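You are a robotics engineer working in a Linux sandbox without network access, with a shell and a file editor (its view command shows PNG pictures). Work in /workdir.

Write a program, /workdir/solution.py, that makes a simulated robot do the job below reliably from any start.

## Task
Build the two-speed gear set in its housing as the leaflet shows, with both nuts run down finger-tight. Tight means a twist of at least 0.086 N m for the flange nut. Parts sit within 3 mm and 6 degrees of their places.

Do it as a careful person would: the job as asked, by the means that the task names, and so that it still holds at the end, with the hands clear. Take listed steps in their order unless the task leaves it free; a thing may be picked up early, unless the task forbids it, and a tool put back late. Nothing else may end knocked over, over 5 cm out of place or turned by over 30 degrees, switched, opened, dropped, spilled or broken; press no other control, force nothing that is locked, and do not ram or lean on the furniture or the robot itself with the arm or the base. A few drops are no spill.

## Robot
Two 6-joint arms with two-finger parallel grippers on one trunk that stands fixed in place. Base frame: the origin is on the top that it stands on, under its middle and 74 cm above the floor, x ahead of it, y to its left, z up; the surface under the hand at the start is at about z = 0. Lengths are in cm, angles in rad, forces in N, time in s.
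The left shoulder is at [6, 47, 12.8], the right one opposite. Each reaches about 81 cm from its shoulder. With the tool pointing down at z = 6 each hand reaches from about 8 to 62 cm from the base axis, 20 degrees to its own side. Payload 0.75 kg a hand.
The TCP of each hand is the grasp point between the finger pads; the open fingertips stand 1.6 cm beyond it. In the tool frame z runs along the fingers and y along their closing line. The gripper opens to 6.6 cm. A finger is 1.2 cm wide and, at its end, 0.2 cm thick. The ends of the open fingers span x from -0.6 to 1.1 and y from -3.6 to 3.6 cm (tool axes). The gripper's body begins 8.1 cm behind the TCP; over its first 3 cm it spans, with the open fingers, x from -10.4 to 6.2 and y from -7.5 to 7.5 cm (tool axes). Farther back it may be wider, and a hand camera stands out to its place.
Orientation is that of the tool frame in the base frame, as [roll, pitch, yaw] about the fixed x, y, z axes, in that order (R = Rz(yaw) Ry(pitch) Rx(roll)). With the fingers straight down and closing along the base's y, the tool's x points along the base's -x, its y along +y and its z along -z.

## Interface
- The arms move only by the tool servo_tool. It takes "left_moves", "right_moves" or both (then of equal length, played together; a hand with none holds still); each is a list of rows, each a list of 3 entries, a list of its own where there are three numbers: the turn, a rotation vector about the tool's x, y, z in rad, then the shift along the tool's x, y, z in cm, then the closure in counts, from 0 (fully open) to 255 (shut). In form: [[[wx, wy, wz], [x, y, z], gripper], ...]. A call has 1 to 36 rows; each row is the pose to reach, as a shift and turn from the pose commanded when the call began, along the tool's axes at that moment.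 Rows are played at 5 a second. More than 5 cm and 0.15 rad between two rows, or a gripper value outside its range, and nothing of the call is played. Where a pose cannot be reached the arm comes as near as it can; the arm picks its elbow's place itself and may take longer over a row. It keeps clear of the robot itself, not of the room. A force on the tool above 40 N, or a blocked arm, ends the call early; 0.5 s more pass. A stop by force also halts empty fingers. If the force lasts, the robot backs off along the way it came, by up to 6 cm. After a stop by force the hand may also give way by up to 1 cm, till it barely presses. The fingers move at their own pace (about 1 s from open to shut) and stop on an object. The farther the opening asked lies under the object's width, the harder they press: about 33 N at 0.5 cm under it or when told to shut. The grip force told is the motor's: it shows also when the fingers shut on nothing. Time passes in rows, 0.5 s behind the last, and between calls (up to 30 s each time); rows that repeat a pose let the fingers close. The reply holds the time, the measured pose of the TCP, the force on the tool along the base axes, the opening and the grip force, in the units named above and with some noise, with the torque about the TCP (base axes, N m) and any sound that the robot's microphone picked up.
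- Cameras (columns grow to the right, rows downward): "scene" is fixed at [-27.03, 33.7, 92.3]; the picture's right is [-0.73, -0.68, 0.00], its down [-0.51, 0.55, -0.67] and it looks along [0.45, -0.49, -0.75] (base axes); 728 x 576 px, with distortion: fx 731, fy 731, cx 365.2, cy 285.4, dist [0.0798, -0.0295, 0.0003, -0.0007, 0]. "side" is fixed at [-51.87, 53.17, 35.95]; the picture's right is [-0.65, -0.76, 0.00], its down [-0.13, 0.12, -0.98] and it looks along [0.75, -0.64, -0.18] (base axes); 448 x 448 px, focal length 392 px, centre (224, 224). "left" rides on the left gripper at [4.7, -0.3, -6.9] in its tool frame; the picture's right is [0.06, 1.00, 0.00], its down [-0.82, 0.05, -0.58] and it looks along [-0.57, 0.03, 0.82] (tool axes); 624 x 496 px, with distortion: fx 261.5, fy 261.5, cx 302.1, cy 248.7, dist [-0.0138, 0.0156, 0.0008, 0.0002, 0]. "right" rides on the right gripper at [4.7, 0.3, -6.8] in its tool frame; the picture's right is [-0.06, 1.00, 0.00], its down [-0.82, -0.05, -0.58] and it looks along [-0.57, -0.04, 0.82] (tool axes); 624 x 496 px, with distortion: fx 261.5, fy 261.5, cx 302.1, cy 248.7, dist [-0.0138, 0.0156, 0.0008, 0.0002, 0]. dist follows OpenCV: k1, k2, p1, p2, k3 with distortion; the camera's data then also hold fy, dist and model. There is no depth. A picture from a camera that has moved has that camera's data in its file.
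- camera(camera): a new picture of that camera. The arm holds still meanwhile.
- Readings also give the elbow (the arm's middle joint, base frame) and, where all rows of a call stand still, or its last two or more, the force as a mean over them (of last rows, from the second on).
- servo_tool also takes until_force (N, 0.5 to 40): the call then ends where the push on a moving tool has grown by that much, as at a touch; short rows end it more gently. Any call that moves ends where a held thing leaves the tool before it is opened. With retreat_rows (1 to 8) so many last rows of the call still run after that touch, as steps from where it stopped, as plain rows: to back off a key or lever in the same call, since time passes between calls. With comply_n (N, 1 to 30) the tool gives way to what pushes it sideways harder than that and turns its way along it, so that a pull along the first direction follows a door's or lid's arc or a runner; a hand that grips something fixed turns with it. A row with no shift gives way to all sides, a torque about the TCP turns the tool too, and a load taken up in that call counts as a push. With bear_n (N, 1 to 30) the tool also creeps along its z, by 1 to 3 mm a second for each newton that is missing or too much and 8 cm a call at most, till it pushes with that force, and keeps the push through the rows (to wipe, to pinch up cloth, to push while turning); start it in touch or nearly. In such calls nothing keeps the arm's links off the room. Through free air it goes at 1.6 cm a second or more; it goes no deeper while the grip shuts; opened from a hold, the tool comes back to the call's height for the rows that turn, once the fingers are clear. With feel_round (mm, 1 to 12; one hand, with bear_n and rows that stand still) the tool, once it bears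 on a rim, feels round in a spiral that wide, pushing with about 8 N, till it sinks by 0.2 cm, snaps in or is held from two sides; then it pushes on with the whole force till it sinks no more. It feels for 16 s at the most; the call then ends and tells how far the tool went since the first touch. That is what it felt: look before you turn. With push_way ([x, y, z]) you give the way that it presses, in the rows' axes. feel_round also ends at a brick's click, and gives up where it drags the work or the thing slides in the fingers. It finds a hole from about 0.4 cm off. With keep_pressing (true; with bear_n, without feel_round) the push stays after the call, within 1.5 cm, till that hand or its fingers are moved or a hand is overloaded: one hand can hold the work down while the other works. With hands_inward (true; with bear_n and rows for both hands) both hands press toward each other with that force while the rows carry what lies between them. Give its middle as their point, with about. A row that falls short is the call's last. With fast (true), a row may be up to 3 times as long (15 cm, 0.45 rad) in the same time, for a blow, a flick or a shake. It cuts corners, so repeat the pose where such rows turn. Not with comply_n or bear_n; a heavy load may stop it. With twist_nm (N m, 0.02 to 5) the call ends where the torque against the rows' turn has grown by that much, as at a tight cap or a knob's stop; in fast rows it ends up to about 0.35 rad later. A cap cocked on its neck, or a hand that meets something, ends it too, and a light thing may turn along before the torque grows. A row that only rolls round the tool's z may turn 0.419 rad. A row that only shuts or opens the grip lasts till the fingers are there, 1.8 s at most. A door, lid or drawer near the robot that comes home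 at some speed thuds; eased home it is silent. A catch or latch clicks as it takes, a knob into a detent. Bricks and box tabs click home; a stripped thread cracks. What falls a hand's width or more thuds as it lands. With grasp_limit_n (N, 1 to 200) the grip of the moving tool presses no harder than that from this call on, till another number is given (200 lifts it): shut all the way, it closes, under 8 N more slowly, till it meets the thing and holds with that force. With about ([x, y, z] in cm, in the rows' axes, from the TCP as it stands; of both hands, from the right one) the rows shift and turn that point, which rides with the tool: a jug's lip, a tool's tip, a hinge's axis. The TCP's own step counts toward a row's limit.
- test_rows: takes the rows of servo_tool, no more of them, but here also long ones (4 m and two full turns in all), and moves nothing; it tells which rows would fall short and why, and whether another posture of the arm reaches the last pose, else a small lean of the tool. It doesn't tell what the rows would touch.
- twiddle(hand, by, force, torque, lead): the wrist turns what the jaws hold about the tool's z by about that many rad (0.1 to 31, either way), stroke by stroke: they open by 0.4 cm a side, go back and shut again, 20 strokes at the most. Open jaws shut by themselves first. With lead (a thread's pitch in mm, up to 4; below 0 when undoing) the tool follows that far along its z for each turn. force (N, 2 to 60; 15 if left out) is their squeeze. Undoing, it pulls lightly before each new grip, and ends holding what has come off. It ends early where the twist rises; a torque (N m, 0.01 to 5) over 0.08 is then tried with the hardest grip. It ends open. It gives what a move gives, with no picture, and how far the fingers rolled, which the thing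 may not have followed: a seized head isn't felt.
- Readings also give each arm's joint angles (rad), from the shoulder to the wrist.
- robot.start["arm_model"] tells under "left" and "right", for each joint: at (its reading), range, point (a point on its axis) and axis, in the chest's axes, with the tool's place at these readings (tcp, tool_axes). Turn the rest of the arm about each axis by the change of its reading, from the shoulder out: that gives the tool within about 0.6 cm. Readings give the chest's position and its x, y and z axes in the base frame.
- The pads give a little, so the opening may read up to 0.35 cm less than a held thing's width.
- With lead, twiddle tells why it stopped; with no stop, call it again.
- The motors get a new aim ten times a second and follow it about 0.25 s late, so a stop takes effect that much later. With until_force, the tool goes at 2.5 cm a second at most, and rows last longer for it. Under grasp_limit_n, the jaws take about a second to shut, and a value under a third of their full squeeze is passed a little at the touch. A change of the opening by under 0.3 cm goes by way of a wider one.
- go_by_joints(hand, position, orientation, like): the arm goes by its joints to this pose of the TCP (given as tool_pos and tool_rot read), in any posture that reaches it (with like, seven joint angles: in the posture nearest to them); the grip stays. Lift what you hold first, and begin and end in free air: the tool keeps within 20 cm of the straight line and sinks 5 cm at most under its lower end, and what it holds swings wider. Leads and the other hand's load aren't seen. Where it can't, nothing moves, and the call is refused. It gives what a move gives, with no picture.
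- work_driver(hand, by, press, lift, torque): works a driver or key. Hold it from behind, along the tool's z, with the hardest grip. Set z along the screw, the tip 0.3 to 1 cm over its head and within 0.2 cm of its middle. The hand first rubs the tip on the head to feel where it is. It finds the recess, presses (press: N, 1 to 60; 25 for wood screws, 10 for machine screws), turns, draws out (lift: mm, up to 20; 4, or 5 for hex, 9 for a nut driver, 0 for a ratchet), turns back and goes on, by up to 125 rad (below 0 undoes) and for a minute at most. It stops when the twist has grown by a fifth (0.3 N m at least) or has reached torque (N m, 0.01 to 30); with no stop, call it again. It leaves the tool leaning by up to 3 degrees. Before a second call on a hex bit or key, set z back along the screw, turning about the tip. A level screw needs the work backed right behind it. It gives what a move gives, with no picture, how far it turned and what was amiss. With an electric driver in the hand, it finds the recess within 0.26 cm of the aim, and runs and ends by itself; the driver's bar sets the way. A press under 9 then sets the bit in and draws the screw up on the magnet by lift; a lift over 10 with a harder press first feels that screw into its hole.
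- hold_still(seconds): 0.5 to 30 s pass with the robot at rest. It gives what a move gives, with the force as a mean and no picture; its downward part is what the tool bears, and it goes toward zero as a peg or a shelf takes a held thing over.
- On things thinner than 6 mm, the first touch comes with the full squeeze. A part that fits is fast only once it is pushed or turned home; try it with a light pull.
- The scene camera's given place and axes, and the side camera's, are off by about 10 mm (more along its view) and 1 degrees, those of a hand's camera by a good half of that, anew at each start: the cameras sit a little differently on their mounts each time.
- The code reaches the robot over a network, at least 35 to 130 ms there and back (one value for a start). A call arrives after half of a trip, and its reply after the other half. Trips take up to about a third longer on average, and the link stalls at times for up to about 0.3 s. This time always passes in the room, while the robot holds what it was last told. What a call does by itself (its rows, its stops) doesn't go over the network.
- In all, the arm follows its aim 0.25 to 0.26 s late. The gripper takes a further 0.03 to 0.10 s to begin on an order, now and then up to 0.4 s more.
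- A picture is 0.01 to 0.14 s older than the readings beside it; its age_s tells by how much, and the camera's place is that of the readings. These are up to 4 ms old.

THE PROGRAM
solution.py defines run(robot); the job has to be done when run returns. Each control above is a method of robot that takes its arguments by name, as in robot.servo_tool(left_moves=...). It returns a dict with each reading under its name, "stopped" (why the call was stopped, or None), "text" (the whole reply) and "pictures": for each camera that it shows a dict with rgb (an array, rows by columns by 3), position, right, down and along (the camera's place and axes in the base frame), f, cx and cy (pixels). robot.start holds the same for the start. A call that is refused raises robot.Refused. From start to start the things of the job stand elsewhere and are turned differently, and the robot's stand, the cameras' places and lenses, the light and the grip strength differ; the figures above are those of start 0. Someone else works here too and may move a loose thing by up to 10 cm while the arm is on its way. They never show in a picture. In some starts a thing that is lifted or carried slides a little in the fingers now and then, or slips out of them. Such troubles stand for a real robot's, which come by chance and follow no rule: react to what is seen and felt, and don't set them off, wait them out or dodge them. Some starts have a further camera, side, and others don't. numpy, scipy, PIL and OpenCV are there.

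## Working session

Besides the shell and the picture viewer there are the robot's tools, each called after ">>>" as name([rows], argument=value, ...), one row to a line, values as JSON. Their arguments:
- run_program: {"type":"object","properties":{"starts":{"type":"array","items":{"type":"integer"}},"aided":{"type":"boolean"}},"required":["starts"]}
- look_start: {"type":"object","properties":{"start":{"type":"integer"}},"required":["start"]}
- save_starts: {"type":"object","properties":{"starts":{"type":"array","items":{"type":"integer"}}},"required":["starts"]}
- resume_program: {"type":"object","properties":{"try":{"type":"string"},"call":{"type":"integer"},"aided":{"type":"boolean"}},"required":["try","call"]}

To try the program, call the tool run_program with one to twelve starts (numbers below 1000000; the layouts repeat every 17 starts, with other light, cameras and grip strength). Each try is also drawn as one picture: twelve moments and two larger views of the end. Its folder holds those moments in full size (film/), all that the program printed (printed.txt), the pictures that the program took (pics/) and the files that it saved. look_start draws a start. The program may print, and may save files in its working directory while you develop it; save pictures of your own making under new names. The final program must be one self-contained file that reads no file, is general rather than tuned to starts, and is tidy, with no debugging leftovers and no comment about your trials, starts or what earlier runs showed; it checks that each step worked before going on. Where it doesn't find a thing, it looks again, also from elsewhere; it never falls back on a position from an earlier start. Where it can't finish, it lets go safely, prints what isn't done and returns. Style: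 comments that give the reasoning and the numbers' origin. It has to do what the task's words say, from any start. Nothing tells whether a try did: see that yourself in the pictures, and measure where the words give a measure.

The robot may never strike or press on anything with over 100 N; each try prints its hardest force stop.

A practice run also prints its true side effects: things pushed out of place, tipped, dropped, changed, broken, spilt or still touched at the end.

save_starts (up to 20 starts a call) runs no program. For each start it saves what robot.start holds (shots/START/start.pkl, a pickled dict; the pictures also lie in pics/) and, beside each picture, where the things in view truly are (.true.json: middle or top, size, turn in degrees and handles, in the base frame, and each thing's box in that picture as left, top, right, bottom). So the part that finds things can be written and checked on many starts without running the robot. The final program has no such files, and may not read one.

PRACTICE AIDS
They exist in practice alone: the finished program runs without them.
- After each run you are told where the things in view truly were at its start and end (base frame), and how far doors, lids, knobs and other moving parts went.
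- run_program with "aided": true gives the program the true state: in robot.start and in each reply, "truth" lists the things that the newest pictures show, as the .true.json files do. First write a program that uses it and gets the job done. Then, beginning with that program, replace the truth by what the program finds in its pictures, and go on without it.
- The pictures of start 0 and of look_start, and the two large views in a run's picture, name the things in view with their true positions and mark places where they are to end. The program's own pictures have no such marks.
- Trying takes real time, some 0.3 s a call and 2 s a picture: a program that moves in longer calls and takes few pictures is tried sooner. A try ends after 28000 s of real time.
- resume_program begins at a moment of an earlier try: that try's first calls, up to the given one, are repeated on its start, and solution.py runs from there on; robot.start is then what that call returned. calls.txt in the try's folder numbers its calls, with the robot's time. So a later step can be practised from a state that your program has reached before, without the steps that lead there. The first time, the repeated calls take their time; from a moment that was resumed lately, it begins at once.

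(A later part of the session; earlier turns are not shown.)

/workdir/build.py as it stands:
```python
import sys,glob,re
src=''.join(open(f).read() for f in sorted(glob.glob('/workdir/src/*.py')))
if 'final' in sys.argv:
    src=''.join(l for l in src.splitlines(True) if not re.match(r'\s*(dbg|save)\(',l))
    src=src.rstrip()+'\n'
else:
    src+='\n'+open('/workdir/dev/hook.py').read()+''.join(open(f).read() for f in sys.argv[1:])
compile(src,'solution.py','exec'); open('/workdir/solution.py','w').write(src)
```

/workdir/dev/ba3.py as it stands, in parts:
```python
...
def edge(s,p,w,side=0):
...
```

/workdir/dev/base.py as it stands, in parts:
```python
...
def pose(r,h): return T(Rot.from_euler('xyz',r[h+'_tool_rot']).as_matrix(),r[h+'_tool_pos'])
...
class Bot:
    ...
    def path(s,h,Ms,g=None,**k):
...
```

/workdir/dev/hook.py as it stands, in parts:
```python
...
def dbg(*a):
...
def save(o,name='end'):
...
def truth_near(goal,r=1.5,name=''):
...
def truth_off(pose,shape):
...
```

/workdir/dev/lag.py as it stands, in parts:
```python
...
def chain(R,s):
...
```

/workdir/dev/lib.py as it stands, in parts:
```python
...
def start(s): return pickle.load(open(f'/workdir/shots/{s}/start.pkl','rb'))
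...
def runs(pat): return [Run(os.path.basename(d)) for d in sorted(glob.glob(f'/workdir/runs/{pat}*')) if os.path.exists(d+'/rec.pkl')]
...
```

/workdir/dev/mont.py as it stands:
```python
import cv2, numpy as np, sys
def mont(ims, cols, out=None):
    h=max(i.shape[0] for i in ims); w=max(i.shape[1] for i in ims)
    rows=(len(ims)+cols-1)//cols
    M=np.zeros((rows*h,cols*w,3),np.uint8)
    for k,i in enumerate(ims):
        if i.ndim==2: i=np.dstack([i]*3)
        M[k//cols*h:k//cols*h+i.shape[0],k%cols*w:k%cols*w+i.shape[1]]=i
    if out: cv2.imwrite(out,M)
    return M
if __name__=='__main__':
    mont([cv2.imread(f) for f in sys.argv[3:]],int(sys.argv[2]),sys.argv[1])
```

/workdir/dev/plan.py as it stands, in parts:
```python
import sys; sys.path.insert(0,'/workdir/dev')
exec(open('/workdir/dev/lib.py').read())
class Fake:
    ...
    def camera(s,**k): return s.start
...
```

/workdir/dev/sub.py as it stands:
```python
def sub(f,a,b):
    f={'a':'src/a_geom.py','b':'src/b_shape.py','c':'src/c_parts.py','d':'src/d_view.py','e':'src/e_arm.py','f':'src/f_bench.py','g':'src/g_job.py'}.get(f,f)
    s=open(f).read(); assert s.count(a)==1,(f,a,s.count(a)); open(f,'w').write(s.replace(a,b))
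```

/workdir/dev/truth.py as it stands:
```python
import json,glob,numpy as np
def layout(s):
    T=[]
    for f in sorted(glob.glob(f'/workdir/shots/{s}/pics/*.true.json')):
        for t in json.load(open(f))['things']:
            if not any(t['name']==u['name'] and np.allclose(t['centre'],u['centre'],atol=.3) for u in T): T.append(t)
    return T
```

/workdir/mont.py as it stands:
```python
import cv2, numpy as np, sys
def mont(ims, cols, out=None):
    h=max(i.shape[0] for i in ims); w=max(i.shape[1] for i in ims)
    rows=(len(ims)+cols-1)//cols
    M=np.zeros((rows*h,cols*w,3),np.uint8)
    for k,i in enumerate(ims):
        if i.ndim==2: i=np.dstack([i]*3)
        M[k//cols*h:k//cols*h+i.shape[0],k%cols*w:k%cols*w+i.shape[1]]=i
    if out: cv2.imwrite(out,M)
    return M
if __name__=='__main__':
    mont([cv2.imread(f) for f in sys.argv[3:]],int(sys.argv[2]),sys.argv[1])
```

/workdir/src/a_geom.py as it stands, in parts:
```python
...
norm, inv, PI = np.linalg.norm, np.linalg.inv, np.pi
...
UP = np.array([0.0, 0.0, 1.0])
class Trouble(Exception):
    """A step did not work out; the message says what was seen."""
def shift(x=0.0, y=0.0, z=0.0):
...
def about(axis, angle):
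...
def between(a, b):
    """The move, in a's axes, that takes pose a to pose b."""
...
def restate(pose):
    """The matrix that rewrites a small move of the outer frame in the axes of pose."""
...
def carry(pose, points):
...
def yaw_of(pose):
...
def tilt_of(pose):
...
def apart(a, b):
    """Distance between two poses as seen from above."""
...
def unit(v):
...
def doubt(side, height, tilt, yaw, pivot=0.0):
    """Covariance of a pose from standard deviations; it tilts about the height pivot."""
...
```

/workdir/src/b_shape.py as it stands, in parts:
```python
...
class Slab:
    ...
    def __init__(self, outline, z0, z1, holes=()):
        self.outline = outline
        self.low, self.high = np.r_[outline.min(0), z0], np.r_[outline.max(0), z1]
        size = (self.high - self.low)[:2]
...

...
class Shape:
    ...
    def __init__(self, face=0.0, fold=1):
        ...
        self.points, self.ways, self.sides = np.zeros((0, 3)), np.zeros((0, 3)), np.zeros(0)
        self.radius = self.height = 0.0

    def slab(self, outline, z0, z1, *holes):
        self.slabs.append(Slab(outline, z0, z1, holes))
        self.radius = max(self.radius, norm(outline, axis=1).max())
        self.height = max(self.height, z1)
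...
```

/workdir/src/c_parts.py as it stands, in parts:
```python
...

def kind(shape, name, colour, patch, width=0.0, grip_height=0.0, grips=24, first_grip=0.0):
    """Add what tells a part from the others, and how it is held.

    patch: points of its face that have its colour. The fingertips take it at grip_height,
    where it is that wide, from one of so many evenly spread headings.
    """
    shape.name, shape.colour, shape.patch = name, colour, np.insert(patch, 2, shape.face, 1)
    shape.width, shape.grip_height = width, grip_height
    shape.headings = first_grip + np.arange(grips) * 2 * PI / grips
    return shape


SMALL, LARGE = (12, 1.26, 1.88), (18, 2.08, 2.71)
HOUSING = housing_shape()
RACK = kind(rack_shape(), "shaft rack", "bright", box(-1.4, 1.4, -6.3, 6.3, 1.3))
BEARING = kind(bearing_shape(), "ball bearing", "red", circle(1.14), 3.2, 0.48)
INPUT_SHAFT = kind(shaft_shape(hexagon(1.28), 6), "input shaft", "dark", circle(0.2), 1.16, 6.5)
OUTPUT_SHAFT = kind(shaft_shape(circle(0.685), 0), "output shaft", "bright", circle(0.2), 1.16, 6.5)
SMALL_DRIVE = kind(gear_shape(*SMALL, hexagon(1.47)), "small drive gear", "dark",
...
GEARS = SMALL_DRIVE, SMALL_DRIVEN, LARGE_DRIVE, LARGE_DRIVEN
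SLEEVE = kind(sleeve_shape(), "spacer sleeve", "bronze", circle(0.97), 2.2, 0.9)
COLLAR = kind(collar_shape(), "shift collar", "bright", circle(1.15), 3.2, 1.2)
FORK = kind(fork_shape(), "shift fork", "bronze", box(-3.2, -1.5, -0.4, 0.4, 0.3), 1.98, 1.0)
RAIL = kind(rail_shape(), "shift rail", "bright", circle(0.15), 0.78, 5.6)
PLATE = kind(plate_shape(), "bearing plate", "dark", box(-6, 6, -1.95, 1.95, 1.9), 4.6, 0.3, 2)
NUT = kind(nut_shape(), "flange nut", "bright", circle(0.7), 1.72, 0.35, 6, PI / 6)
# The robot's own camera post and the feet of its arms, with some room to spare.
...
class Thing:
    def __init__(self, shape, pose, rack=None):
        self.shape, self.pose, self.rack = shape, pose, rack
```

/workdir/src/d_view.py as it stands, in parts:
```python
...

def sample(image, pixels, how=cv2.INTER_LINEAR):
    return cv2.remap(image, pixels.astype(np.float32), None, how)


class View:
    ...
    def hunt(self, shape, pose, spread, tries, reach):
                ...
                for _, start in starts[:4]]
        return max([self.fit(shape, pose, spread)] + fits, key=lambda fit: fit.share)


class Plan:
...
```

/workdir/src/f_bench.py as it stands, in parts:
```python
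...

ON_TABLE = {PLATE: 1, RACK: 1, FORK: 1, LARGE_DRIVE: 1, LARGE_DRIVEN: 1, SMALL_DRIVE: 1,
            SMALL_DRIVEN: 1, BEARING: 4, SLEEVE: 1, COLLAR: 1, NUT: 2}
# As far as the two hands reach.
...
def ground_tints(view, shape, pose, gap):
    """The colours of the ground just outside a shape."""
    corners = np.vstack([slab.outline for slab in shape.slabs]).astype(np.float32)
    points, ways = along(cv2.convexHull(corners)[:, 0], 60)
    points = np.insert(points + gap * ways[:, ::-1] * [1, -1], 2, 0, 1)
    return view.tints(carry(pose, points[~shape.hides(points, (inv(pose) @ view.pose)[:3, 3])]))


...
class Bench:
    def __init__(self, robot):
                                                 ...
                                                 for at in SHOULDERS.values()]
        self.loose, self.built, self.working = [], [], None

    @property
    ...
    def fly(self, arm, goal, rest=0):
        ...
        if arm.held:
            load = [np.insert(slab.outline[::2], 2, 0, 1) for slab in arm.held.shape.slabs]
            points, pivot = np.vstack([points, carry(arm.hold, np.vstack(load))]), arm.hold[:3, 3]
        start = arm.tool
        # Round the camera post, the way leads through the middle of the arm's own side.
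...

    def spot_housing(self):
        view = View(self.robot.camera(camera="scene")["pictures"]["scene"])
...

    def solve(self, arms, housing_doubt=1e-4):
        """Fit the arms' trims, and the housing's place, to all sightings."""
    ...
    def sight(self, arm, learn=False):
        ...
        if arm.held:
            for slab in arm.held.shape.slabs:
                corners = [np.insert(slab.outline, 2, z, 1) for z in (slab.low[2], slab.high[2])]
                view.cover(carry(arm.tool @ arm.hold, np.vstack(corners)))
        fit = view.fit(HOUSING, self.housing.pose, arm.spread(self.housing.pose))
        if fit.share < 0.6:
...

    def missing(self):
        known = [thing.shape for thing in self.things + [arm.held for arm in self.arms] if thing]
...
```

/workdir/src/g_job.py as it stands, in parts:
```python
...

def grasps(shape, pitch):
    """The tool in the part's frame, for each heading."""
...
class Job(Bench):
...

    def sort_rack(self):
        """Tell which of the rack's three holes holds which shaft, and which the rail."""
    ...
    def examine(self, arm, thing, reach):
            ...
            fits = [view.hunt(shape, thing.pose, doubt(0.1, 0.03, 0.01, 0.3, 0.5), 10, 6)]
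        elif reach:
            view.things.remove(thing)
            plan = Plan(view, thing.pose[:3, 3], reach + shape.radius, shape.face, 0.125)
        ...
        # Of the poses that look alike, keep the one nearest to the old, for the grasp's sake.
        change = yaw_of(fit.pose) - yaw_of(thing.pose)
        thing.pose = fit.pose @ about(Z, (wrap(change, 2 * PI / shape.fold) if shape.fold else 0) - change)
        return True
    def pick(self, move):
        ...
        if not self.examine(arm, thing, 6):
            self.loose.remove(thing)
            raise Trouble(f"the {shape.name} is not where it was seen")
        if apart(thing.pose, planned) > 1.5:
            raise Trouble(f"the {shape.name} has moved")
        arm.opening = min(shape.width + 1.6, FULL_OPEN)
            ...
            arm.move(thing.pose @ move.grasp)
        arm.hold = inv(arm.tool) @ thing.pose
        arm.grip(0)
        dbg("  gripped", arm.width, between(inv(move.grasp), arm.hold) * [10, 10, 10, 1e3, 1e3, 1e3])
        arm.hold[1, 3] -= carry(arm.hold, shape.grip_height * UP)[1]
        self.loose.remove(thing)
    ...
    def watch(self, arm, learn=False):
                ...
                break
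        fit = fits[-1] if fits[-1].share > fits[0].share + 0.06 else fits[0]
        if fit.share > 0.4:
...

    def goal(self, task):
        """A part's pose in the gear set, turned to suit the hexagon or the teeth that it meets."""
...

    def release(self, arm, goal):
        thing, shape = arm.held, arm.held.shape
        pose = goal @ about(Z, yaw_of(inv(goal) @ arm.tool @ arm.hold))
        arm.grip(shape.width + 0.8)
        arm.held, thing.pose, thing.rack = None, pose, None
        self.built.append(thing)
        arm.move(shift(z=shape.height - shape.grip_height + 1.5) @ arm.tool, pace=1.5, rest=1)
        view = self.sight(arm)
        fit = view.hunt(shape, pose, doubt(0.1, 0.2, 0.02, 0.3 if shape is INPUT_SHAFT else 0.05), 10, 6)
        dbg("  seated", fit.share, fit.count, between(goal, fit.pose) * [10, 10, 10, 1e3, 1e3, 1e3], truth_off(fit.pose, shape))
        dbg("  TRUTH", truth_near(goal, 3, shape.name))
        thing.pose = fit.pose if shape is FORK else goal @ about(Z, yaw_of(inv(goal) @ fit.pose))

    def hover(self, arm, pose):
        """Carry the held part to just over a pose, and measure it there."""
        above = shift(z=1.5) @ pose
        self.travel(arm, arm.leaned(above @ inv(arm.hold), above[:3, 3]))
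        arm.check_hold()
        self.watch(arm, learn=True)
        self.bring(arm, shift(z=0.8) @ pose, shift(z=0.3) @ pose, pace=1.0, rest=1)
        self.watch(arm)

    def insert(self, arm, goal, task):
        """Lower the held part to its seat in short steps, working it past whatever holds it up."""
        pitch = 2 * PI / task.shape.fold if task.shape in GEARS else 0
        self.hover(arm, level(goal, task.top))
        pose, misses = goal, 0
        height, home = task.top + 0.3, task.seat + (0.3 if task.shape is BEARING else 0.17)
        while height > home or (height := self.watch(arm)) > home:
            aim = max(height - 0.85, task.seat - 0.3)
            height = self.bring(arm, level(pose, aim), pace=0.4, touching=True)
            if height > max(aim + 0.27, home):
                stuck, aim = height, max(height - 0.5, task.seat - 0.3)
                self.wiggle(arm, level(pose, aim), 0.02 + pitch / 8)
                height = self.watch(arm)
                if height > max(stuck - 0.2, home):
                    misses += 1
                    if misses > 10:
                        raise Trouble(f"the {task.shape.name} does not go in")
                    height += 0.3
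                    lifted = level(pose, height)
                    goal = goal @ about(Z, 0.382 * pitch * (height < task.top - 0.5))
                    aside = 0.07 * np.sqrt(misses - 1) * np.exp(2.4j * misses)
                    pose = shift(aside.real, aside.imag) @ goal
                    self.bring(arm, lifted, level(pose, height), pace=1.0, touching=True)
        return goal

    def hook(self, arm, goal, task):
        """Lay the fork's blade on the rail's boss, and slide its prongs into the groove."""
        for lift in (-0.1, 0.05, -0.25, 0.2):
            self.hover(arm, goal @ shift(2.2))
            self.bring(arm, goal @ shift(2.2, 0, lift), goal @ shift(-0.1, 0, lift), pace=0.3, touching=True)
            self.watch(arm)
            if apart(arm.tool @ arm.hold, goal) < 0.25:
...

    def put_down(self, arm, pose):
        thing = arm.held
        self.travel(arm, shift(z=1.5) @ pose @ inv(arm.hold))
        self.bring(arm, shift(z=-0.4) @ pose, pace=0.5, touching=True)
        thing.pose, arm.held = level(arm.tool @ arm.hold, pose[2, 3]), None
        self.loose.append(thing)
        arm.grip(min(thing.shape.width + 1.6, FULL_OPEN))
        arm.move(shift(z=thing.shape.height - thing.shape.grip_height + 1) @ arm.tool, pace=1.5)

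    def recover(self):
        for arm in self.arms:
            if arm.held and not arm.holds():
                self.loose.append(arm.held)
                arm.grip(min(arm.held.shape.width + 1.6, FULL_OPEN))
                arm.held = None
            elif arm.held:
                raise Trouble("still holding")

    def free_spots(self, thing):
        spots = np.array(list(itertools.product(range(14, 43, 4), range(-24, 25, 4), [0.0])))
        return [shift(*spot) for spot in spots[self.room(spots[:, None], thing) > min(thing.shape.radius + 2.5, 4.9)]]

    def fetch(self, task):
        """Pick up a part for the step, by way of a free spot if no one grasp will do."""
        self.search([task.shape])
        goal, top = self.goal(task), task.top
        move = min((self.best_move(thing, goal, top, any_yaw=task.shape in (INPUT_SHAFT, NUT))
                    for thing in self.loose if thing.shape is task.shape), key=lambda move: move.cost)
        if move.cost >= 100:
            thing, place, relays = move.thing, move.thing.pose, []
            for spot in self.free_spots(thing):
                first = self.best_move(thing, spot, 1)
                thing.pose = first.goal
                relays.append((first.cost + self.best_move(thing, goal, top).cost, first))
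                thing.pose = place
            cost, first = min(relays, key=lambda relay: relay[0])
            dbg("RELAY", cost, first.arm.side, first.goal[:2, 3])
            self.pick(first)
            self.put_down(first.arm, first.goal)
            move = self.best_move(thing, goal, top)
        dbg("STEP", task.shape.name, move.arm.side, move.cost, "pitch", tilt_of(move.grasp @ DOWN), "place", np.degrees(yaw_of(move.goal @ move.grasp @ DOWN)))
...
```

View /workdir/v/a.png

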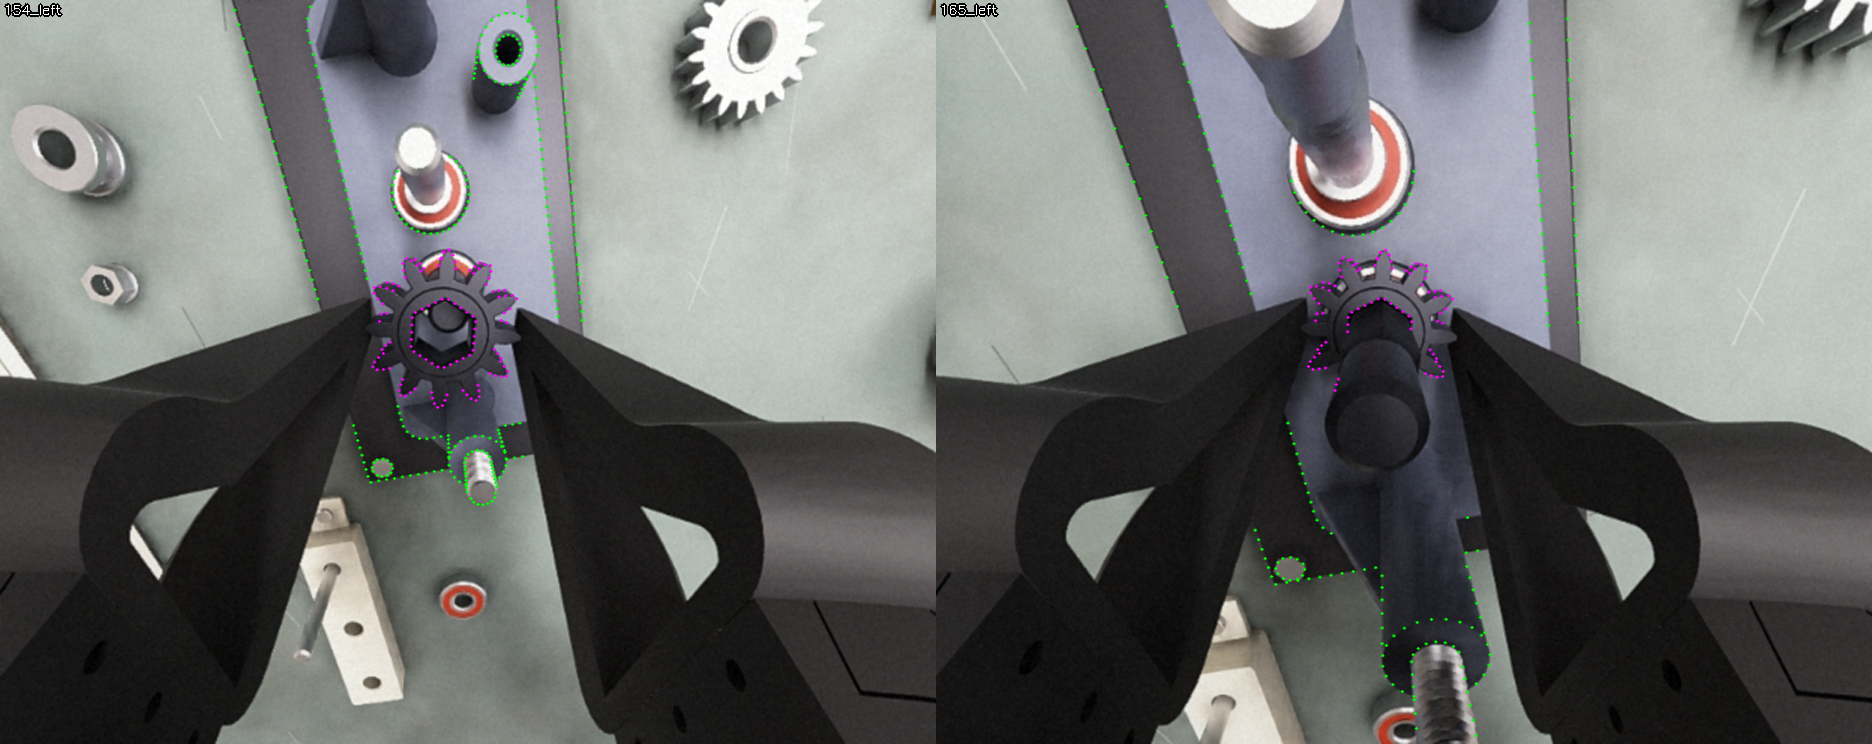

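```bash
cd /workdir && cat > t.py <<'E'
import sys; sys.path.insert(0,'/workdir/dev')
exec(open('/workdir/dev/lib.py').read())
for R in runs('01')+runs('02'):
    P=[p for n,p in R.pics.items() if 'scene' in n]
    if not P: continue
    view=View(dict(P[0],rgb=cv2.imread(f"{R.dir}/im/{P[0]['id']}.png")[...,::-1]))
    places = Plan(view, (30, 0), 36, HOUSING.face, 0.25).find(HOUSING, 3)
    fits = [view.fit(HOUSING, pose @ about(Z, yaw), doubt(1, 1, 0.02, 0.05), (6, 4, 3, 2, 1.5)) for _, pose in places for yaw in (0, PI)]
    b=max(fits,key=lambda f:f.share)
    print(R.name,np.array([m for m,_ in places]),np.array([f.share for f in fits]),b.pose[:3,3],np.degrees(yaw_of(b.pose)).round())
E
python t.py; cat dev/plan.py
```

```text
010_start12 [0.691 0.513 0.446] [0.607 0.812 0.416 0.431 0.385 0.348] [31.224  2.306  0.902] -90.0
010_start13 [0.784 0.471 0.439] [0.69  0.934 0.304 0.292 0.323 0.321] [29.892  3.638 -0.353] -90.0
010_start14 [0.79  0.425 0.389] [0.664 0.907 0.355 0.395 0.243 0.237] [32.074 -8.193  1.054] -89.0
010_start2 [0.693 0.551 0.548] [0.63  0.81  0.418 0.38  0.166 0.192] [ 26.032 -10.598   0.659] -90.0
010_start4 [0.642 0.44  0.44 ] [0.896 0.669 0.268 0.26  0.293 0.266] [28.361  4.861 -3.332] -90.0
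010_start8 [0.678 0.433 0.404] [0.86  0.641 0.375 0.366 0.415 0.385] [30.197 -9.845  0.483] -90.0
011_start15 [0.635 0.433 0.429] [0.668 0.888 0.35  0.352 0.336 0.342] [30.427  0.496  1.194] -90.0
011_start9 [0.748 0.476 0.413] [0.668 0.898 0.324 0.354 0.26  0.201] [30.316 -1.117  0.164] -91.0
021_start0 [0.763 0.493 0.454] [0.679 0.898 0.248 0.361 0.24  0.22 ] [32.258 -8.975 -0.199] -89.0
021_start15 [0.635 0.433 0.429] [0.669 0.888 0.361 0.346 0.339 0.344] [30.427  0.495  1.195] -90.0
024_start0 [0.763 0.493 0.454] [0.679 0.898 0.257 0.372 0.244 0.221] [32.259 -8.975 -0.2  ] -89.0
024_start1 [0.776 0.454 0.451] [0.897 0.665 0.328 0.341 0.335 0.416] [25.097  5.347  0.203] -90.0
024_start2 [0.691 0.553 0.548] [0.638 0.818 0.416 0.363 0.161 0.197] [ 26.033 -10.597   0.658] -90.0
024_start3 [0.835 0.44  0.432] [0.913 0.673 0.335 0.335 0.352 0.324] [23.572  5.778 -1.008] -91.0
025_start0 [0.763 0.493 0.453] [0.677 0.894 0.251 0.37  0.238 0.22 ] [32.258 -8.975 -0.198] -89.0
025_start1 [0.776 0.455 0.451] [0.897 0.663 0.328 0.336 0.325 0.416] [25.097  5.347  0.203] -90.0
025_start2 [0.691 0.553 0.548] [0.638 0.815 0.414 0.396 0.174 0.187] [ 26.033 -10.597   0.659] -90.0
025_start3 [0.835 0.44  0.433] [0.913 0.673 0.339 0.353 0.362 0.333] [23.572  5.778 -1.008] -91.0
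import sys; sys.path.insert(0,'/workdir/dev')
exec(open('/workdir/dev/lib.py').read())
class Fake:
    def __init__(s,k): s.start=start(k)
    def hold_still(s,**k): return s.start
    def camera(s,**k): return s.start
def fakejob(k):
    j=Job(Fake(k)); j.spot_housing(); x,y=j.housing.pose[:2,3]; j.housing.pose=shift(round((x-1)/5)*5+1,round(y/5)*5)@about(Z,-PI/2)
    class R: name='start%d'%k
    j.loose=[Thing(globals()[n],M) for n,M in truelayout(R)]
    return j
if __name__=='__main__':
  for k in range(17):
    j=fakejob(k); o=[]
    for task in LEAFLET:
        c=[t for t in j.loose if t.shape is task.shape]
        if not c: continue
        m=min((j.best_move(t,j.goal(task),task.gates[0],any_yaw=task.shape is INPUT_SHAFT) for t in c),key=lambda m:m.cost)
        o.append('%s:%s%.1f/%.2f'%(NAMES[id(task.shape)][:4].lower(),m.arm.side[0],m.cost,tilt_of(m.grasp@DOWN))+(str(m.thing.pose[:2,3].round().astype(int)) if m.cost>50 else ''))
        if m.cost<1.5: o.pop()
        if task.shape is not NUT: j.loose.remove(m.thing); m.thing.pose=m.goal; j.built.append(m.thing)
    print(k,j.housing.pose[:2,3],*o)
```

```bash
cd /workdir && cp -r src src_025 && python - <<'E'
exec(open('dev/sub.py').read())
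# shapes
sub('b','''        self.radius = self.height = 0.0

    def slab(self, outline, z0, z1, *holes):
        self.slabs.append(Slab(outline, z0, z1, holes))
''','''        self.corners = np.zeros((0, 3))
        self.radius = self.height = 0.0

    def slab(self, outline, z0, z1, *holes):
        self.slabs.append(Slab(outline, z0, z1, holes))
        self.corners = np.vstack([self.corners, self.slabs[-1].corners])
''')
sub('b','''        self.outline = outline
''','''        self.corners = np.vstack([np.insert(outline, 2, z, 1) for z in (z0, z1)])
''')
sub('c','''def kind(shape, name, colour, patch, width=0.0, grip_height=0.0, grips=24, first_grip=0.0):''','''def kind(shape, name, colour, patch, width=0.0, grip_height=0.0, grips=24, first_grip=0.0,
         rests=((Y, 0),)):''')
sub('c','''    where it is that wide, from one of so many evenly spread headings.
''','''    where it is that wide, from one of so many evenly spread headings.
    rests: the ways it can lie on the table, as turns from upright.
''')
sub('c','''2 * PI / grips
    return shape''','''2 * PI / grips
    shape.rests = []
    for axis, angle in rests:
        corners = carry(about(axis, angle), shape.corners)
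        shape.rests.append(shift(z=-corners[:, 2].min()) @ about(axis, angle))
    return shape''')
sub('c','''"dark", circle(0.2), 1.16, 6.5)''','''"dark", circle(0.2), 1.16, 6.5,
                   rests=[(Y, 1.63)])''')
sub('c','''"bright", circle(0.2), 1.16, 6.5)''','''"bright", circle(0.2), 1.16, 6.5,
                    rests=[(Y, 1.63)])''')
sub('c','''circle(0.97), 2.2, 0.9)''','''circle(0.97), 2.2, 0.9,
              rests=[(Y, 0), (Y, PI / 2)])''')
sub('c','''circle(1.15), 3.2, 1.2)''','''circle(1.15), 3.2, 1.2,
              rests=[(Y, 0), (Y, PI / 2)])''')
sub('c','''0.3), 1.98, 1.0)''','''0.3), 1.98, 1.0,
            rests=[(Y, 0), (X, PI / 2), (X, -PI / 2), (Y, PI + 0.37)])''')
sub('c','''circle(0.15), 0.78, 5.6)''','''circle(0.15), 0.78, 5.6, rests=[(Y, PI / 2)])''')
sub('c','''1.72, 0.35, 6, PI / 6)''','''1.72, 0.35, 6, PI / 6,
           rests=[(Y, 0), (Y, 1.78), (Y, PI)])''')
sub('c','''    def __init__(self, shape, pose, rack=None):
        self.shape, self.pose, self.rack = shape, pose, rack
''','''    """rack: the rack that it stands in; stray: it need not stand level on bare table."""

    def __init__(self, shape, pose, rack=None, stray=False):
        self.shape, self.pose, self.rack, self.stray = shape, pose, rack, stray
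''')
sub('d','''        return max([self.fit(shape, pose, spread)] + fits, key=lambda fit: fit.share)''','''        return max([self.fit(shape, pose, spread)] + fits, key=credit)''')
sub('d','''def sample(image''','''def credit(fit):
    """A fit's share, discounted where few edges were in view."""
    return fit.share * fit.count / (fit.count + 15)


def sample(image''')
# bench
sub('f','''ON_TABLE = {PLATE: 1, RACK: 1, FORK: 1, LARGE_DRIVE: 1, LARGE_DRIVEN: 1, SMALL_DRIVE: 1,
            SMALL_DRIVEN: 1, BEARING: 4, SLEEVE: 1, COLLAR: 1, NUT: 2}''','''ON_TABLE = (PLATE, RACK, FORK, LARGE_DRIVE, LARGE_DRIVEN, SMALL_DRIVE, SMALL_DRIVEN, BEARING,
            SLEEVE, COLLAR, NUT)
COUNTS = {BEARING: 4, NUT: 2}''')
sub('f','''    corners = np.vstack([slab.outline for slab in shape.slabs]).astype(np.float32)
    points, ways = along(cv2.convexHull(corners)[:, 0], 60)
    points = np.insert(points + gap * ways[:, ::-1] * [1, -1], 2, 0, 1)
    return view.tints(carry(pose, points[~shape.hides(points, (inv(pose) @ view.pose)[:3, 3])]))
''','''    corners = carry(pose, shape.corners).astype(np.float32)
    points, ways = along(cv2.convexHull(corners[:, :2].copy())[:, 0], 60)
    points = np.insert(points + gap * ways[:, ::-1] * [1, -1], 2, corners[:, 2].min(), 1)
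    return view.tints(points[~shape.hides(carry(inv(pose), points), (inv(pose) @ view.pose)[:3, 3])])


def bareness(view, shape, pose, table_tint):
    """How much of the ground round a shape has the table's hue."""
    _, red, blue = (ground_tints(view, shape, pose, 0.1 + 0.15 * shape.radius) - table_tint).T
    return np.mean((abs(red + blue) < 0.07) & (abs(red - blue) < 0.18))


def from_above(shape, rest):
    """The edges that a part lying that way shows from above, as a flat shape; and its pose in it."""
    if tilt_of(rest) == 0:
        return shape, rest
    rest = shift(*-carry(rest, shape.corners).mean(0)[:2]) @ rest
    points, ways = shape.edges(carry(inv(rest), 50 * UP))
    points = carry(rest, points)
    flat = Shape(face=points[:, 2].mean())
    flat.edge(np.insert(points[:, :2], 2, flat.face, 1), ways @ rest[:3, :3].T)
    return flat, rest


def lying_doubt(shape, pose, *spreads):
    """As doubt(), but in the table's axes and about the middle of a part that lies any way."""
    to_part = restate(inv(shift(*carry(pose, shape.corners).mean(0))) @ pose)
    return to_part @ doubt(*spreads) @ to_part.T
''')
sub('f','''        self.loose, self.built, self.working = [], [], None
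''','''        self.loose, self.built = [], []
        self.working = self.lost_at = None
''')
sub('f','''            load = [np.insert(slab.outline[::2], 2, 0, 1) for slab in arm.held.shape.slabs]
            points, pivot = np.vstack([points, carry(arm.hold, np.vstack(load))]), arm.hold[:3, 3]
''','''            load = carry(arm.hold, arm.held.shape.corners[::3])
            points, pivot = np.vstack([points, load]), arm.hold[:3, 3]
''')
s=open('src/f_bench.py').read()
a=s.index('    def spot_housing('); b=s.index('    def solve(')
s=s[:a]+'''    def overviews(self):
        """Pictures of the whole table: the scene camera's, then one from each raised hand."""
        yield View(self.robot.camera(camera="scene")["pictures"]["scene"])
        for arm in self.arms:
            arm.move(hand_pose((18, SHOULDERS[arm.side][1] / 3, 26), 0.0), rest=2)
            view = arm.look()
            arm.move(self.parking(arm))
            yield view

    def spot_housing(self):
        for view in self.overviews():
            places = Plan(view, (30, 0), 36, HOUSING.face, 0.25).find(HOUSING, 3)
            fits = [view.fit(HOUSING, pose @ about(Z, yaw), doubt(1, 1, 0.03, 0.05), (6, 4, 3, 2, 1.5))
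                    for _, pose in places for yaw in (0, PI)]
            best = max(fits, key=credit)
            # Laid over it the wrong way round, the shape still finds two thirds of its edges.
            if best.share > 0.72:
                self.housing.pose = shift(*best.pose[:2, 3]) @ about(Z, yaw_of(best.pose))
                return
        raise Trouble("the housing is nowhere to be seen")

'''+s[b:]
a=s.index('            for slab in arm.held.shape.slabs:'); b=s.index('        fit = view.fit(HOUSING, self.housing.pose, arm.spread')
s=s[:a]+'''            for slab in arm.held.shape.slabs:
                view.cover(carry(arm.tool @ arm.hold, slab.corners))
'''+s[b:]
a=s.index('    def missing(')
s=s[:a]+'''    def missing(self, shapes=ON_TABLE):
        known = [thing.shape for thing in self.things]
        return [shape for shape in shapes if known.count(shape) < COUNTS.get(shape, 1)]

    def candidates(self, arm, view, shape, plan):
        """Places in a plan that have the shape's edges and colour, and bare table all round."""
        def looks_right(pose):
            return (bareness(view, shape, pose, arm.table_tint) > 0.7
                    and colour_of(view, shape, pose) == shape.colour)

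        for merit, pose in plan.find(shape, 8 if shape.radius < 3 else 3):
            if merit > 0.2 and norm(view.pose[:3, 3] - pose[:3, 3]) < 45 and looks_right(pose):
                fit = view.fit(shape, pose, doubt(0.5, 0.2, 0.01, 0.2), (4, 3, 2, 1.5))
                whole = len(shape.edges((inv(fit.pose) @ view.pose)[:3, 3])[0])
                least = 0.55 if shape in GEARS else 0.72
                if fit.count > 0.7 * whole and fit.share > least and looks_right(fit.pose):
                    yield fit

    def scan(self, arm, view):
        """Enter the missing things that a picture shows on the table."""
        ray = view.pose[:3, :3] @ [0, -0.35, 1]
        middle, plans = view.pose[:3, 3] - ray * view.pose[2, 3] / ray[2], {}
        for shape in self.missing():
            key = shape.face, 0.125 if shape.radius < 3 else 0.25
            if key not in plans:
                plans[key] = Plan(view, middle, 25, *key)
            for fit in self.candidates(arm, view, shape, plans[key]):
                if shape in self.missing() and self.room(fit.pose[None, :3, 3]) > 0.5:
                    dbg("found", shape.name, fit.pose[:3, 3], fit.share)
                    self.loose.append(Thing(shape, fit.pose))

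    def could_lie(self, arm, view, shape, pose, slack):
        """A part rests on bare table or on something known, and lies inside nothing."""
        corners = carry(pose, shape.corners[::3])
        gaps, lowest = self.room(corners[:, None]), corners[:, 2].min()
        return (lowest > -slack and np.median(gaps) > 0.4 - slack
                and (gaps.min() < slack or lowest < slack and bareness(view, shape, pose, arm.table_tint) > 0.5))

    def scan_for_stray(self, arm, view, shape):
        """Enter a part that has fallen, however it lies and whatever it lies on."""
        fits = []
        for rest in shape.rests:
            flat, rest = from_above(shape, rest)
            for ground in (0, 1.2, DECK, 9.5) + (4, 6, 8) * (flat is shape):
                plan = Plan(view, arm.tool[:3, 3], 20 - ground, ground + flat.face, 0.125)
                for merit, place in plan.find(flat, 8):
                    pose = place @ rest
                    if merit > 0.15 and self.could_lie(arm, view, shape, pose, 1.0):
                        fit = view.hunt(shape, pose, lying_doubt(shape, pose, 0.4, 0.5, 0.2, 0.2), 8, 6)
                        if self.could_lie(arm, view, shape, fit.pose, 0.5):
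                            fits.append(fit)
        dbg("  strays", [(round(float(credit(fit)), 2), fit.count, fit.pose[:3, 3], round(float(tilt_of(fit.pose)), 2)) for fit in sorted(fits, key=credit)[::-1][:3]])
        if fits and credit(best := max(fits, key=credit)) > 0.55:
            self.loose.append(Thing(shape, best.pose, stray=True))

    def close_looks(self, point):
        """Poses from which a hand sees the ground round a point from above."""
        arm = self.working
        for spin, distance in (0, 22), (2.6, 20), (-1.3, 24), (1.3, 24):
            pose = self.viewpoint(arm, np.r_[point, 0], distance, spin, 0.1)
            if arm.margin(pose) > 0 and self.room(carry(pose, hand_points(FULL_OPEN))) > 1:
                yield arm, pose

    def wide_looks(self, point, spread):
        """Poses that cover the table; each shows the most of what is still unseen near point."""
        likely = np.exp(-norm(TABLE[:, :2] - point, axis=1) / spread)
        lookouts = []
        for arm, x, y, heading in itertools.product(self.arms, (16, 27, 38), (0.3, 0.6, 0.9),
                                                    (0, -1.5, 1.5, 3.1)):
            pose = hand_pose((x, y * SHOULDERS[arm.side][1], 23), heading, 0.25)
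            if arm.margin(pose) > 0 and self.room(carry(pose, hand_points(FULL_OPEN))) > 2:
                arm.view.pose = pose @ arm.mount
                covered = norm(TABLE - arm.view.pose[:3, 3], axis=1) < 42
                for corner in itertools.product((-2, 2), (-2, 2), [0]):
                    covered &= arm.view.shows(TABLE + corner)
                lookouts.append((arm, pose, covered))

        def worth(lookout):
            arm, pose, covered = lookout
            effort = 4 + abs(arm.joints_for(pose) - arm.joints).max() + 6 * (arm is not self.working)
            return likely @ covered / effort

        for _ in range(24):
            lookouts.sort(key=worth)
            arm, pose, covered = lookouts.pop()
            likely[covered] *= 0.15
            yield arm, pose

    def search(self, shapes):
        """Look over the table, first where something went missing, till the shapes are found."""
        if self.lost_at is None:
            looks = self.wide_looks((28, 0), 60)
        else:
            looks = itertools.chain(self.close_looks(self.lost_at), self.wide_looks(self.lost_at, 15))
        while missing := self.missing(shapes):
            arm, pose = next(looks, (None, None))
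            if not arm:
                raise Trouble("not found: " + ", ".join(shape.name for shape in missing))
            arm.opening = FULL_OPEN
            self.travel(arm, pose)
            view = arm.look(self.things)
            self.scan(arm, view)
            if self.lost_at is not None:
                for shape in self.missing(shapes):
                    self.scan_for_stray(arm, view, shape)


'''
open('src/f_bench.py','w').write(s)

s=open('src/g_job.py').read()
def rep(a,b,new):
    global s
    i=s.index(a); j=s.index(b,i) if b else len(s); s=s[:i]+new+s[j:]
rep('def grasps(','    def sort_rack(','''def foot_height(shape, pose):
    """The highest point of a part's foot; a degree of tilt is put down to the measuring."""
    foot = shape.corners[shape.corners[:, 2] < 0.15] * [1, 1, 0]
    return max((carry(pose, foot)[:, 2] - 0.02 * norm(foot, axis=1)).max(), pose[2, 3])


def grasps(shape, pitch):
    """The tool in the part's frame, for each heading."""
    # Slanted fingers grip higher by as much as a corner of their tips dips.
    height = shape.grip_height + min(max(0.64 * pitch, -0.36 * pitch), 0.2)
    return hand_pose((0, 0, height), shape.headings, pitch) @ shift(-TIP_X * (shape is not NUT), 0, -TIP_Z)


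class Job(Bench):
    def strain(self, arm, tools, thing, opening):
        """How ill each tool pose suits the arm; 100 or more where it cannot be."""
        hand = hand_points(opening)
        points, joints = carry(tools, hand), arm.joints_for(tools)
        margin = np.minimum(arm.margin(tools), arm.margin(shift(z=1.5) @ tools))
        slant = np.arccos(np.clip(-tools[:, 2, 2], -1, 1))
        within = (margin >= 0) & ((points[..., 2] + 0.1 * hand[:, 2]).min(1) > 0)
        cost = (100 * ~within + 3 * np.maximum(0.3 - margin, 0) + 0.04 * joints[:, 5] ** 2
                + slant + 2 * slant ** 2)
        if within.any():
            points = points[within]
            room = self.room(points, thing, points[..., 2].min() + 0.3)
            # The leaflet leans back somewhere behind the parts, so the hand may not overhang them.
            behind = np.maximum(tools[within, 0, 3:] + 3.5, 44) + 0.6 * points[..., 2] - points[..., 0]
            cost[within] += (100 * (room < 0.05) + 0.4 / np.maximum(room, 0.05)
                             + 0.5 * np.maximum(1 - behind.min(1), 0))
        return cost

    def best_move(self, thing, goal, top, any_yaw=False):
        """The arm and the grasp that best suit both the part's place and its goal."""
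        shape, moves = thing.shape, []
        count = len(shape.headings)
        turns = np.arange(count) - np.arange(count)[:, None]
        wrong_yaw = 0 if any_yaw else 1000 * (turns * shape.fold % count != 0)
        pitches = [0, 0.15, -0.15, 0.3, -0.3, 0.45, -0.45, 0.6]
        if tilt_of(thing.pose) > 0.6:
            pitches += [-0.6, 0.78, -0.78, 0.92, -0.92, 1.05, PI / 2, 2.5, -2.4]
        if shape is NUT and (top == STUD_TOP or tilt_of(thing.pose) < 0.1):
            pitches = [0]
        for pitch, arm in itertools.product(pitches, self.arms):
            if tilt_of(goal) < 0.1 and any(move.cost < abs(pitch) + 2 * pitch ** 2 + 0.2 for move in moves):
                break
            grips = grasps(shape, pitch)
            pick = self.strain(arm, thing.pose @ grips, thing, min(shape.width + 1.6, FULL_OPEN))
            place = self.strain(arm, goal @ grips, thing, shape.width + 0.5)
            place += 100 * (arm.margin(shift(z=top + 0.5 - goal[2, 3]) @ goal @ grips) < 0)
            cost = pick[:, None] + place + wrong_yaw
            i, j = np.unravel_index(cost.argmin(), cost.shape)
            moves.append(Move(cost[i, j], arm, thing, grips[i],
                              goal @ about(Z, turns[i, j] * 2 * PI / count)))
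        return min(moves, key=lambda move: move.cost)

''')
rep('        elif reach:\n','            view.things.remove','''        elif thing.stray:
            spread = lying_doubt(shape, thing.pose, 0.3, 0.2, 0.08, 0.08)
            fits = [view.hunt(shape, thing.pose, spread, 12, 16)]
        elif reach:
''')
rep('        change = yaw_of(fit.pose)','        thing.pose = fit.pose @','''        change = yaw_of(inv(thing.pose) @ fit.pose)
''')
rep('''            self.loose.remove(thing)
            raise Trouble(f"the {shape.name} is not where''','        if apart(thing.pose, planned)','''            self.loose.remove(thing)
            self.lost_at = planned[:2, 3]
            raise Trouble(f"the {shape.name} is not where it was seen")
''')
rep('''        arm.hold = inv(arm.tool) @ thing.pose
        arm.grip(0)''','        dbg("  gripped"','''        arm.grip(0)
        arm.hold = inv(arm.tool) @ thing.pose
''')
rep('        fit = fits[-1] if fits[-1].share','    def goal(','''        fit = fits[-1] if credit(fits[-1]) > credit(fits[0]) + 0.06 else fits[0]
        if credit(fit) > 0.35 and fit.count > 30:
            arm.hold = inv(arm.tool) @ fit.pose
        return foot_height(shape, arm.tool @ arm.hold)

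    def felt(self, arm, played):
        """After a move with a part in the fingers: the height that its foot has reached."""
        arm.check_hold()
        if not played:
            raise Trouble(f"the {arm.side} arm was stopped with the {arm.held.shape.name}")
        return (arm.tool @ arm.hold)[2, 3]

    def bring(self, arm, *poses, **how):
        """Move the held part through poses."""
        played = arm.move(*[pose @ inv(arm.hold) for pose in poses], **how)
        dbg("  bring", poses[-1][2, 3], between(poses[-1], arm.tool @ arm.hold) * [10, 10, 10, 1e3, 1e3, 1e3], arm.width)
        return self.felt(arm, played)

    def wiggle(self, arm, pose, twist):
        """Press the held part toward pose, lightly at first, while it circles and turns."""
        part = np.linspace(0, 1, 24)
        ways = 0.28 * np.sin(PI * part ** 0.7) * np.exp(6j * PI * part)
        played = arm.follow([pose @ shift(way.real, way.imag, 0.35 * (1 - t)) @ about(Z, twist * np.sin(2 * PI * t))
                             @ inv(arm.hold) for t, way in zip(part, ways)], touching=True)
        dbg("  wiggle", pose[2, 3], between(pose, arm.tool @ arm.hold) * [10, 10, 10, 1e3, 1e3, 1e3], arm.width)
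        return self.felt(arm, played)

''')
rep('    def release(','    def hover(','''    def release(self, arm, goal):
        """Let go of the part, rise, and see that it has stayed on its seat."""
        thing, shape = arm.held, arm.held.shape
        pose = goal @ about(Z, yaw_of(inv(goal) @ arm.tool @ arm.hold))
        arm.grip(shape.width + 0.8)
        arm.held, thing.pose, thing.rack = None, pose, None
        self.built.append(thing)
        arm.move(shift(z=shape.height - shape.grip_height + 1.5) @ arm.tool, pace=1.5, rest=1)
        view = self.sight(arm)
        spread = doubt(0.1, 0.2, 0.06 if shape is BEARING else 0.02, 0.3 if shape is INPUT_SHAFT else 0.05)
        fit = view.hunt(shape, pose, spread, 10, 6)
        dbg("  seated", fit.share, fit.count, between(goal, fit.pose) * [10, 10, 10, 1e3, 1e3, 1e3], truth_off(fit.pose, shape))
        dbg("  TRUTH", truth_near(goal, 3, shape.name))
        if credit(fit) < 0.45:
            return
        if foot_height(shape, fit.pose) > goal[2, 3] + (0.27 if shape is BEARING else 0.5):
            thing.pose, thing.stray = fit.pose, True
            self.loose.append(self.built.pop())
            raise Trouble(f"the {shape.name} is not on its seat")
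        thing.pose = fit.pose if shape is FORK else goal @ about(Z, yaw_of(inv(goal) @ fit.pose))

''')
rep('    def insert(','    def hook(','''    def insert(self, arm, goal, task):
        """Lower the held part to its seat in short steps, working it past whatever holds it up."""
        pitch = 2 * PI / task.shape.fold if task.shape in GEARS else 0
        self.hover(arm, level(goal, task.top))
        pose, height, deepest, misses = goal, task.top + 0.3, task.seat - 0.3, 0
        for _ in range(40):
            home = task.seat + 0.36 + 0.06 * min(misses, 3)
            aim = max(height - 0.85, deepest)
            height = stuck = self.bring(arm, level(pose, aim), pace=0.4, touching=True)
            if task.seat + 0.15 < height < aim + 0.27:
                continue
            if stuck < home and (stuck := self.watch(arm)) < home:
                return goal
            self.wiggle(arm, level(pose, max(height - 0.5, deepest)), 0.02 + pitch / 8)
            height = self.watch(arm)
            if height < home:
                return goal
            if height > stuck - 0.2:
                misses += 1
                if misses > 10:
                    break
                if pitch and height < task.top - 0.8:
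                    turns = goal @ about(Z, pitch * np.array([0.382, -0.618]))
                    goal = turns[self.strain(arm, turns @ inv(arm.hold), None, arm.width).argmin()]
                aside = 0.07 * np.sqrt(misses - 1) * np.exp(2.4j * misses)
                height += 0.3
                lifted, pose = level(pose, height), shift(aside.real, aside.imag) @ goal
                self.bring(arm, lifted, level(pose, height), pace=1.0, touching=True)
        raise Trouble(f"the {task.shape.name} does not go in")

''')
rep('    def put_down(','','''    def put_down(self, arm, pose):
        """Set the held part on the table, or back into the rack."""
        thing, shape = arm.held, arm.held.shape
        if thing.rack:
            self.insert(arm, pose, Step(shape, None, RACK.height, pose[2, 3]))
        else:
            self.travel(arm, shift(z=1.5) @ pose @ inv(arm.hold))
            self.bring(arm, shift(z=-0.4) @ pose, pace=0.5, touching=True)
        thing.pose, arm.held = level(arm.tool @ arm.hold, pose[2, 3]), None
        thing.stray = tilt_of(pose) > 0.1
        self.loose.append(thing)
        arm.grip(min(shape.width + 1.6, FULL_OPEN))
        arm.move(shift(z=shape.height - shape.grip_height + 1) @ arm.tool, pace=1.5)

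    def draw_out(self, arm, task):
        """Lift the held part slowly off whatever it has been put on or in."""
        pose = arm.tool @ arm.hold
        if apart(pose, self.goal(task)) < 1 and pose[2, 3] < task.top + 0.5:
            self.bring(arm, level(pose, task.top + 0.8), pace=0.5, touching=True)

    def free_spots(self, thing):
        """Poses in which a part can lie, with room round it for the fingers."""
        shape = thing.shape
        spots = np.array([shift(x, y) @ about(Z, yaw) @ rest
                          for rest in shape.rests if tilt_of(rest) < tilt_of(thing.pose) + 0.6 or rest is shape.rests[0]
                          for x in range(14, 43, 4) for y in range(-32, 33, 4)
                          for yaw in (range(6) if shape.fold == 1 or tilt_of(rest) else [0])])
        corners = carry(spots, shape.corners[::5])
        spots = spots[(self.room(corners, thing) > 2.3) & (corners[..., 0].max(1) < 44)]
        return spots[np.linspace(0, len(spots) - 1, min(len(spots), 60)).astype(int)]

    def relay(self, thing, goal, top):
        """Put a part down where, or so that, one grasp can take it from there to its goal."""
        place, relays = thing.pose, []
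        for spot in self.free_spots(thing):
            first = self.best_move(thing, spot, spot[2, 3] + 1)
            if first.cost < 100:
                thing.pose = first.goal
                rest = min(self.best_move(thing, goal, top, True).cost, 100 + 10 * tilt_of(spot))
                relays.append(first._replace(cost=first.cost + rest))
                thing.pose = place
        if not relays:
            raise Trouble(f"no hand gets at the {thing.shape.name}")
        first = min(relays, key=lambda move: move.cost)
        dbg("RELAY", first.cost, first.arm.side, first.goal[:2, 3], tilt_of(first.goal), tilt_of(first.grasp @ DOWN))
        self.pick(first)
        thing.rack = None
        self.put_down(first.arm, first.goal)

    def fetch(self, task):
        """Pick up a part for the step; one that has fallen goes first, for it may be in the way."""
        self.search([task.shape])
        goal, any_yaw = self.goal(task), task.shape in (INPUT_SHAFT, NUT)
        things = [thing for thing in self.loose if thing.shape is task.shape]
        things = [thing for thing in things if thing.stray] or things
        for _ in range(4):
            move = min((self.best_move(thing, goal, task.top, any_yaw) for thing in things),
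                       key=lambda move: move.cost)
            if move.cost < 100:
                dbg("STEP", task.shape.name, move.arm.side, move.cost, "pitch", tilt_of(move.grasp @ DOWN), "place", np.degrees(yaw_of(move.goal @ move.grasp @ DOWN)))
                self.pick(move)
                self.draw_out(move.arm, task)
                return move
            self.relay(move.thing, goal, task.top)
        raise Trouble(f"the {task.shape.name} cannot be brought to its place")

    def empty_hands(self, task):
        """After trouble: put down what is still held, or note where it was lost."""
        for arm in [arm for arm in self.arms if arm.held]:
            thing, pose = arm.held, arm.tool @ arm.hold
            threaded = thing.shape is NUT and apart(pose, self.goal(task)) < 0.5 and pose[2, 3] < task.top - 0.2
            if arm.holds() and not threaded:
                self.draw_out(arm, task)
                spots = thing.pose @ about(Z, thing.shape.headings) if thing.rack else self.free_spots(thing)
                self.put_down(arm, spots[self.strain(arm, spots @ inv(arm.hold), None, arm.width + 1.6).argmin()])
                continue
            arm.held = None
            arm.grip(min(thing.shape.width + 1.6, FULL_OPEN))
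            # A loss is told late, so the part lies some way back toward where it came from.
            back = thing.pose[:2, 3] - pose[:2, 3]
            self.lost_at = pose[:2, 3] + unit(back) * min(norm(back), 8)
            if thing.rack and norm(back) < 20:
                self.loose.append(thing)

    def do(self, task):
        """One step of the leaflet; whatever goes wrong, it starts over with empty hands."""
        fit_in = {FORK: self.hook, NUT: self.screw}.get(task.shape, self.insert)
        for tries_left in range(6, -1, -1):
            try:
                self.empty_hands(task)
                move = self.fetch(task)
                return self.release(move.arm, fit_in(move.arm, move.goal, task))
            except Trouble as trouble:
                dbg("TROUBLE", trouble, truth_near(np.eye(4), 200, task.shape.name))
                if not tries_left:
                    raise


def run(robot):
    job = Job(robot)
    job.calibrate()
    job.search(ON_TABLE)
    job.sort_rack()
    for k, task in enumerate(LEAFLET):
        save(job, k)
        job.do(task)
    save(job, 17)
    for arm in job.arms:
        job.fly(arm, job.parking(arm))
''')
open('src/g_job.py','w').write(s)
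sub('dev/plan.py','task.gates[0],any_yaw=task.shape is INPUT_SHAFT','task.top,any_yaw=task.shape in (NUT,INPUT_SHAFT)')
sub('dev/plan.py','''j.spot_housing(); x,y=j.housing.pose[:2,3];''','''v=View(j.robot.start['pictures']['scene']); x,y=max([v.fit(HOUSING, pose @ about(Z, yaw), doubt(1, 1, 0.03, 0.05), (6, 4, 3, 2, 1.5)) for _, pose in Plan(v, (29, -2), 16, HOUSING.face, 0.25).find(HOUSING, 1,[-PI/2]) for yaw in (0,)],key=credit).pose[:2,3];''')
E
time python dev/plan.py
```

```text
0 [ 31. -10.] outp:l2.3/0.45 smal:l1.9/0.30 rail:r2.1/0.45 smal:l5.3/0.45 bear:r2.4/0.45
1 [26.  5.]
2 [ 26. -10.] bear:l1.8/0.30 outp:l2.0/0.30 rail:r1.5/0.30 smal:l2.5/0.30 bear:l2.1/0.30
3 [26.  5.] plat:r1.7/0.00
4 [26.  5.]
5 [31.  0.] nut:l102.6/0.00[ 45 -10]
6 [ 31. -10.] bear:l2.4/0.30 outp:l2.3/0.45 smal:l1.7/0.30 rail:r2.1/0.45 bear:l2.5/0.45
7 [26. -5.] nut:r102.6/0.00[30 21]
8 [ 26. -10.] outp:l2.0/0.30 rail:r2.0/0.45 smal:l2.6/0.30 bear:l2.1/0.30 nut:l102.6/0.00[52  1] nut:r102.6/0.00[52  1]
9 [31.  0.] nut:r102.6/0.00[35 33]
10 [31.  0.] nut:l101.6/0.00[42  0] nut:r101.7/0.00[42  0]
11 [31.  0.] smal:l1.8/0.30
12 [31.  0.] nut:r102.6/0.00[41  8]
13 [31.  5.] nut:l102.6/0.00[45 -5]
14 [ 31. -10.] bear:l2.4/0.30 outp:l2.3/0.45 rail:r2.1/0.45 smal:l4.9/0.45 bear:l2.4/0.45 nut:r102.6/0.00[35 10]
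15 [31.  0.] nut:r102.6/0.00[50 22]
16 [31.  0.] nut:r102.6/0.00[20 13]
real	0m50.083s
user	0m49.332s
sys	0m0.333s
```

```bash
cd /workdir && python build.py
```

```text
(no output)
```

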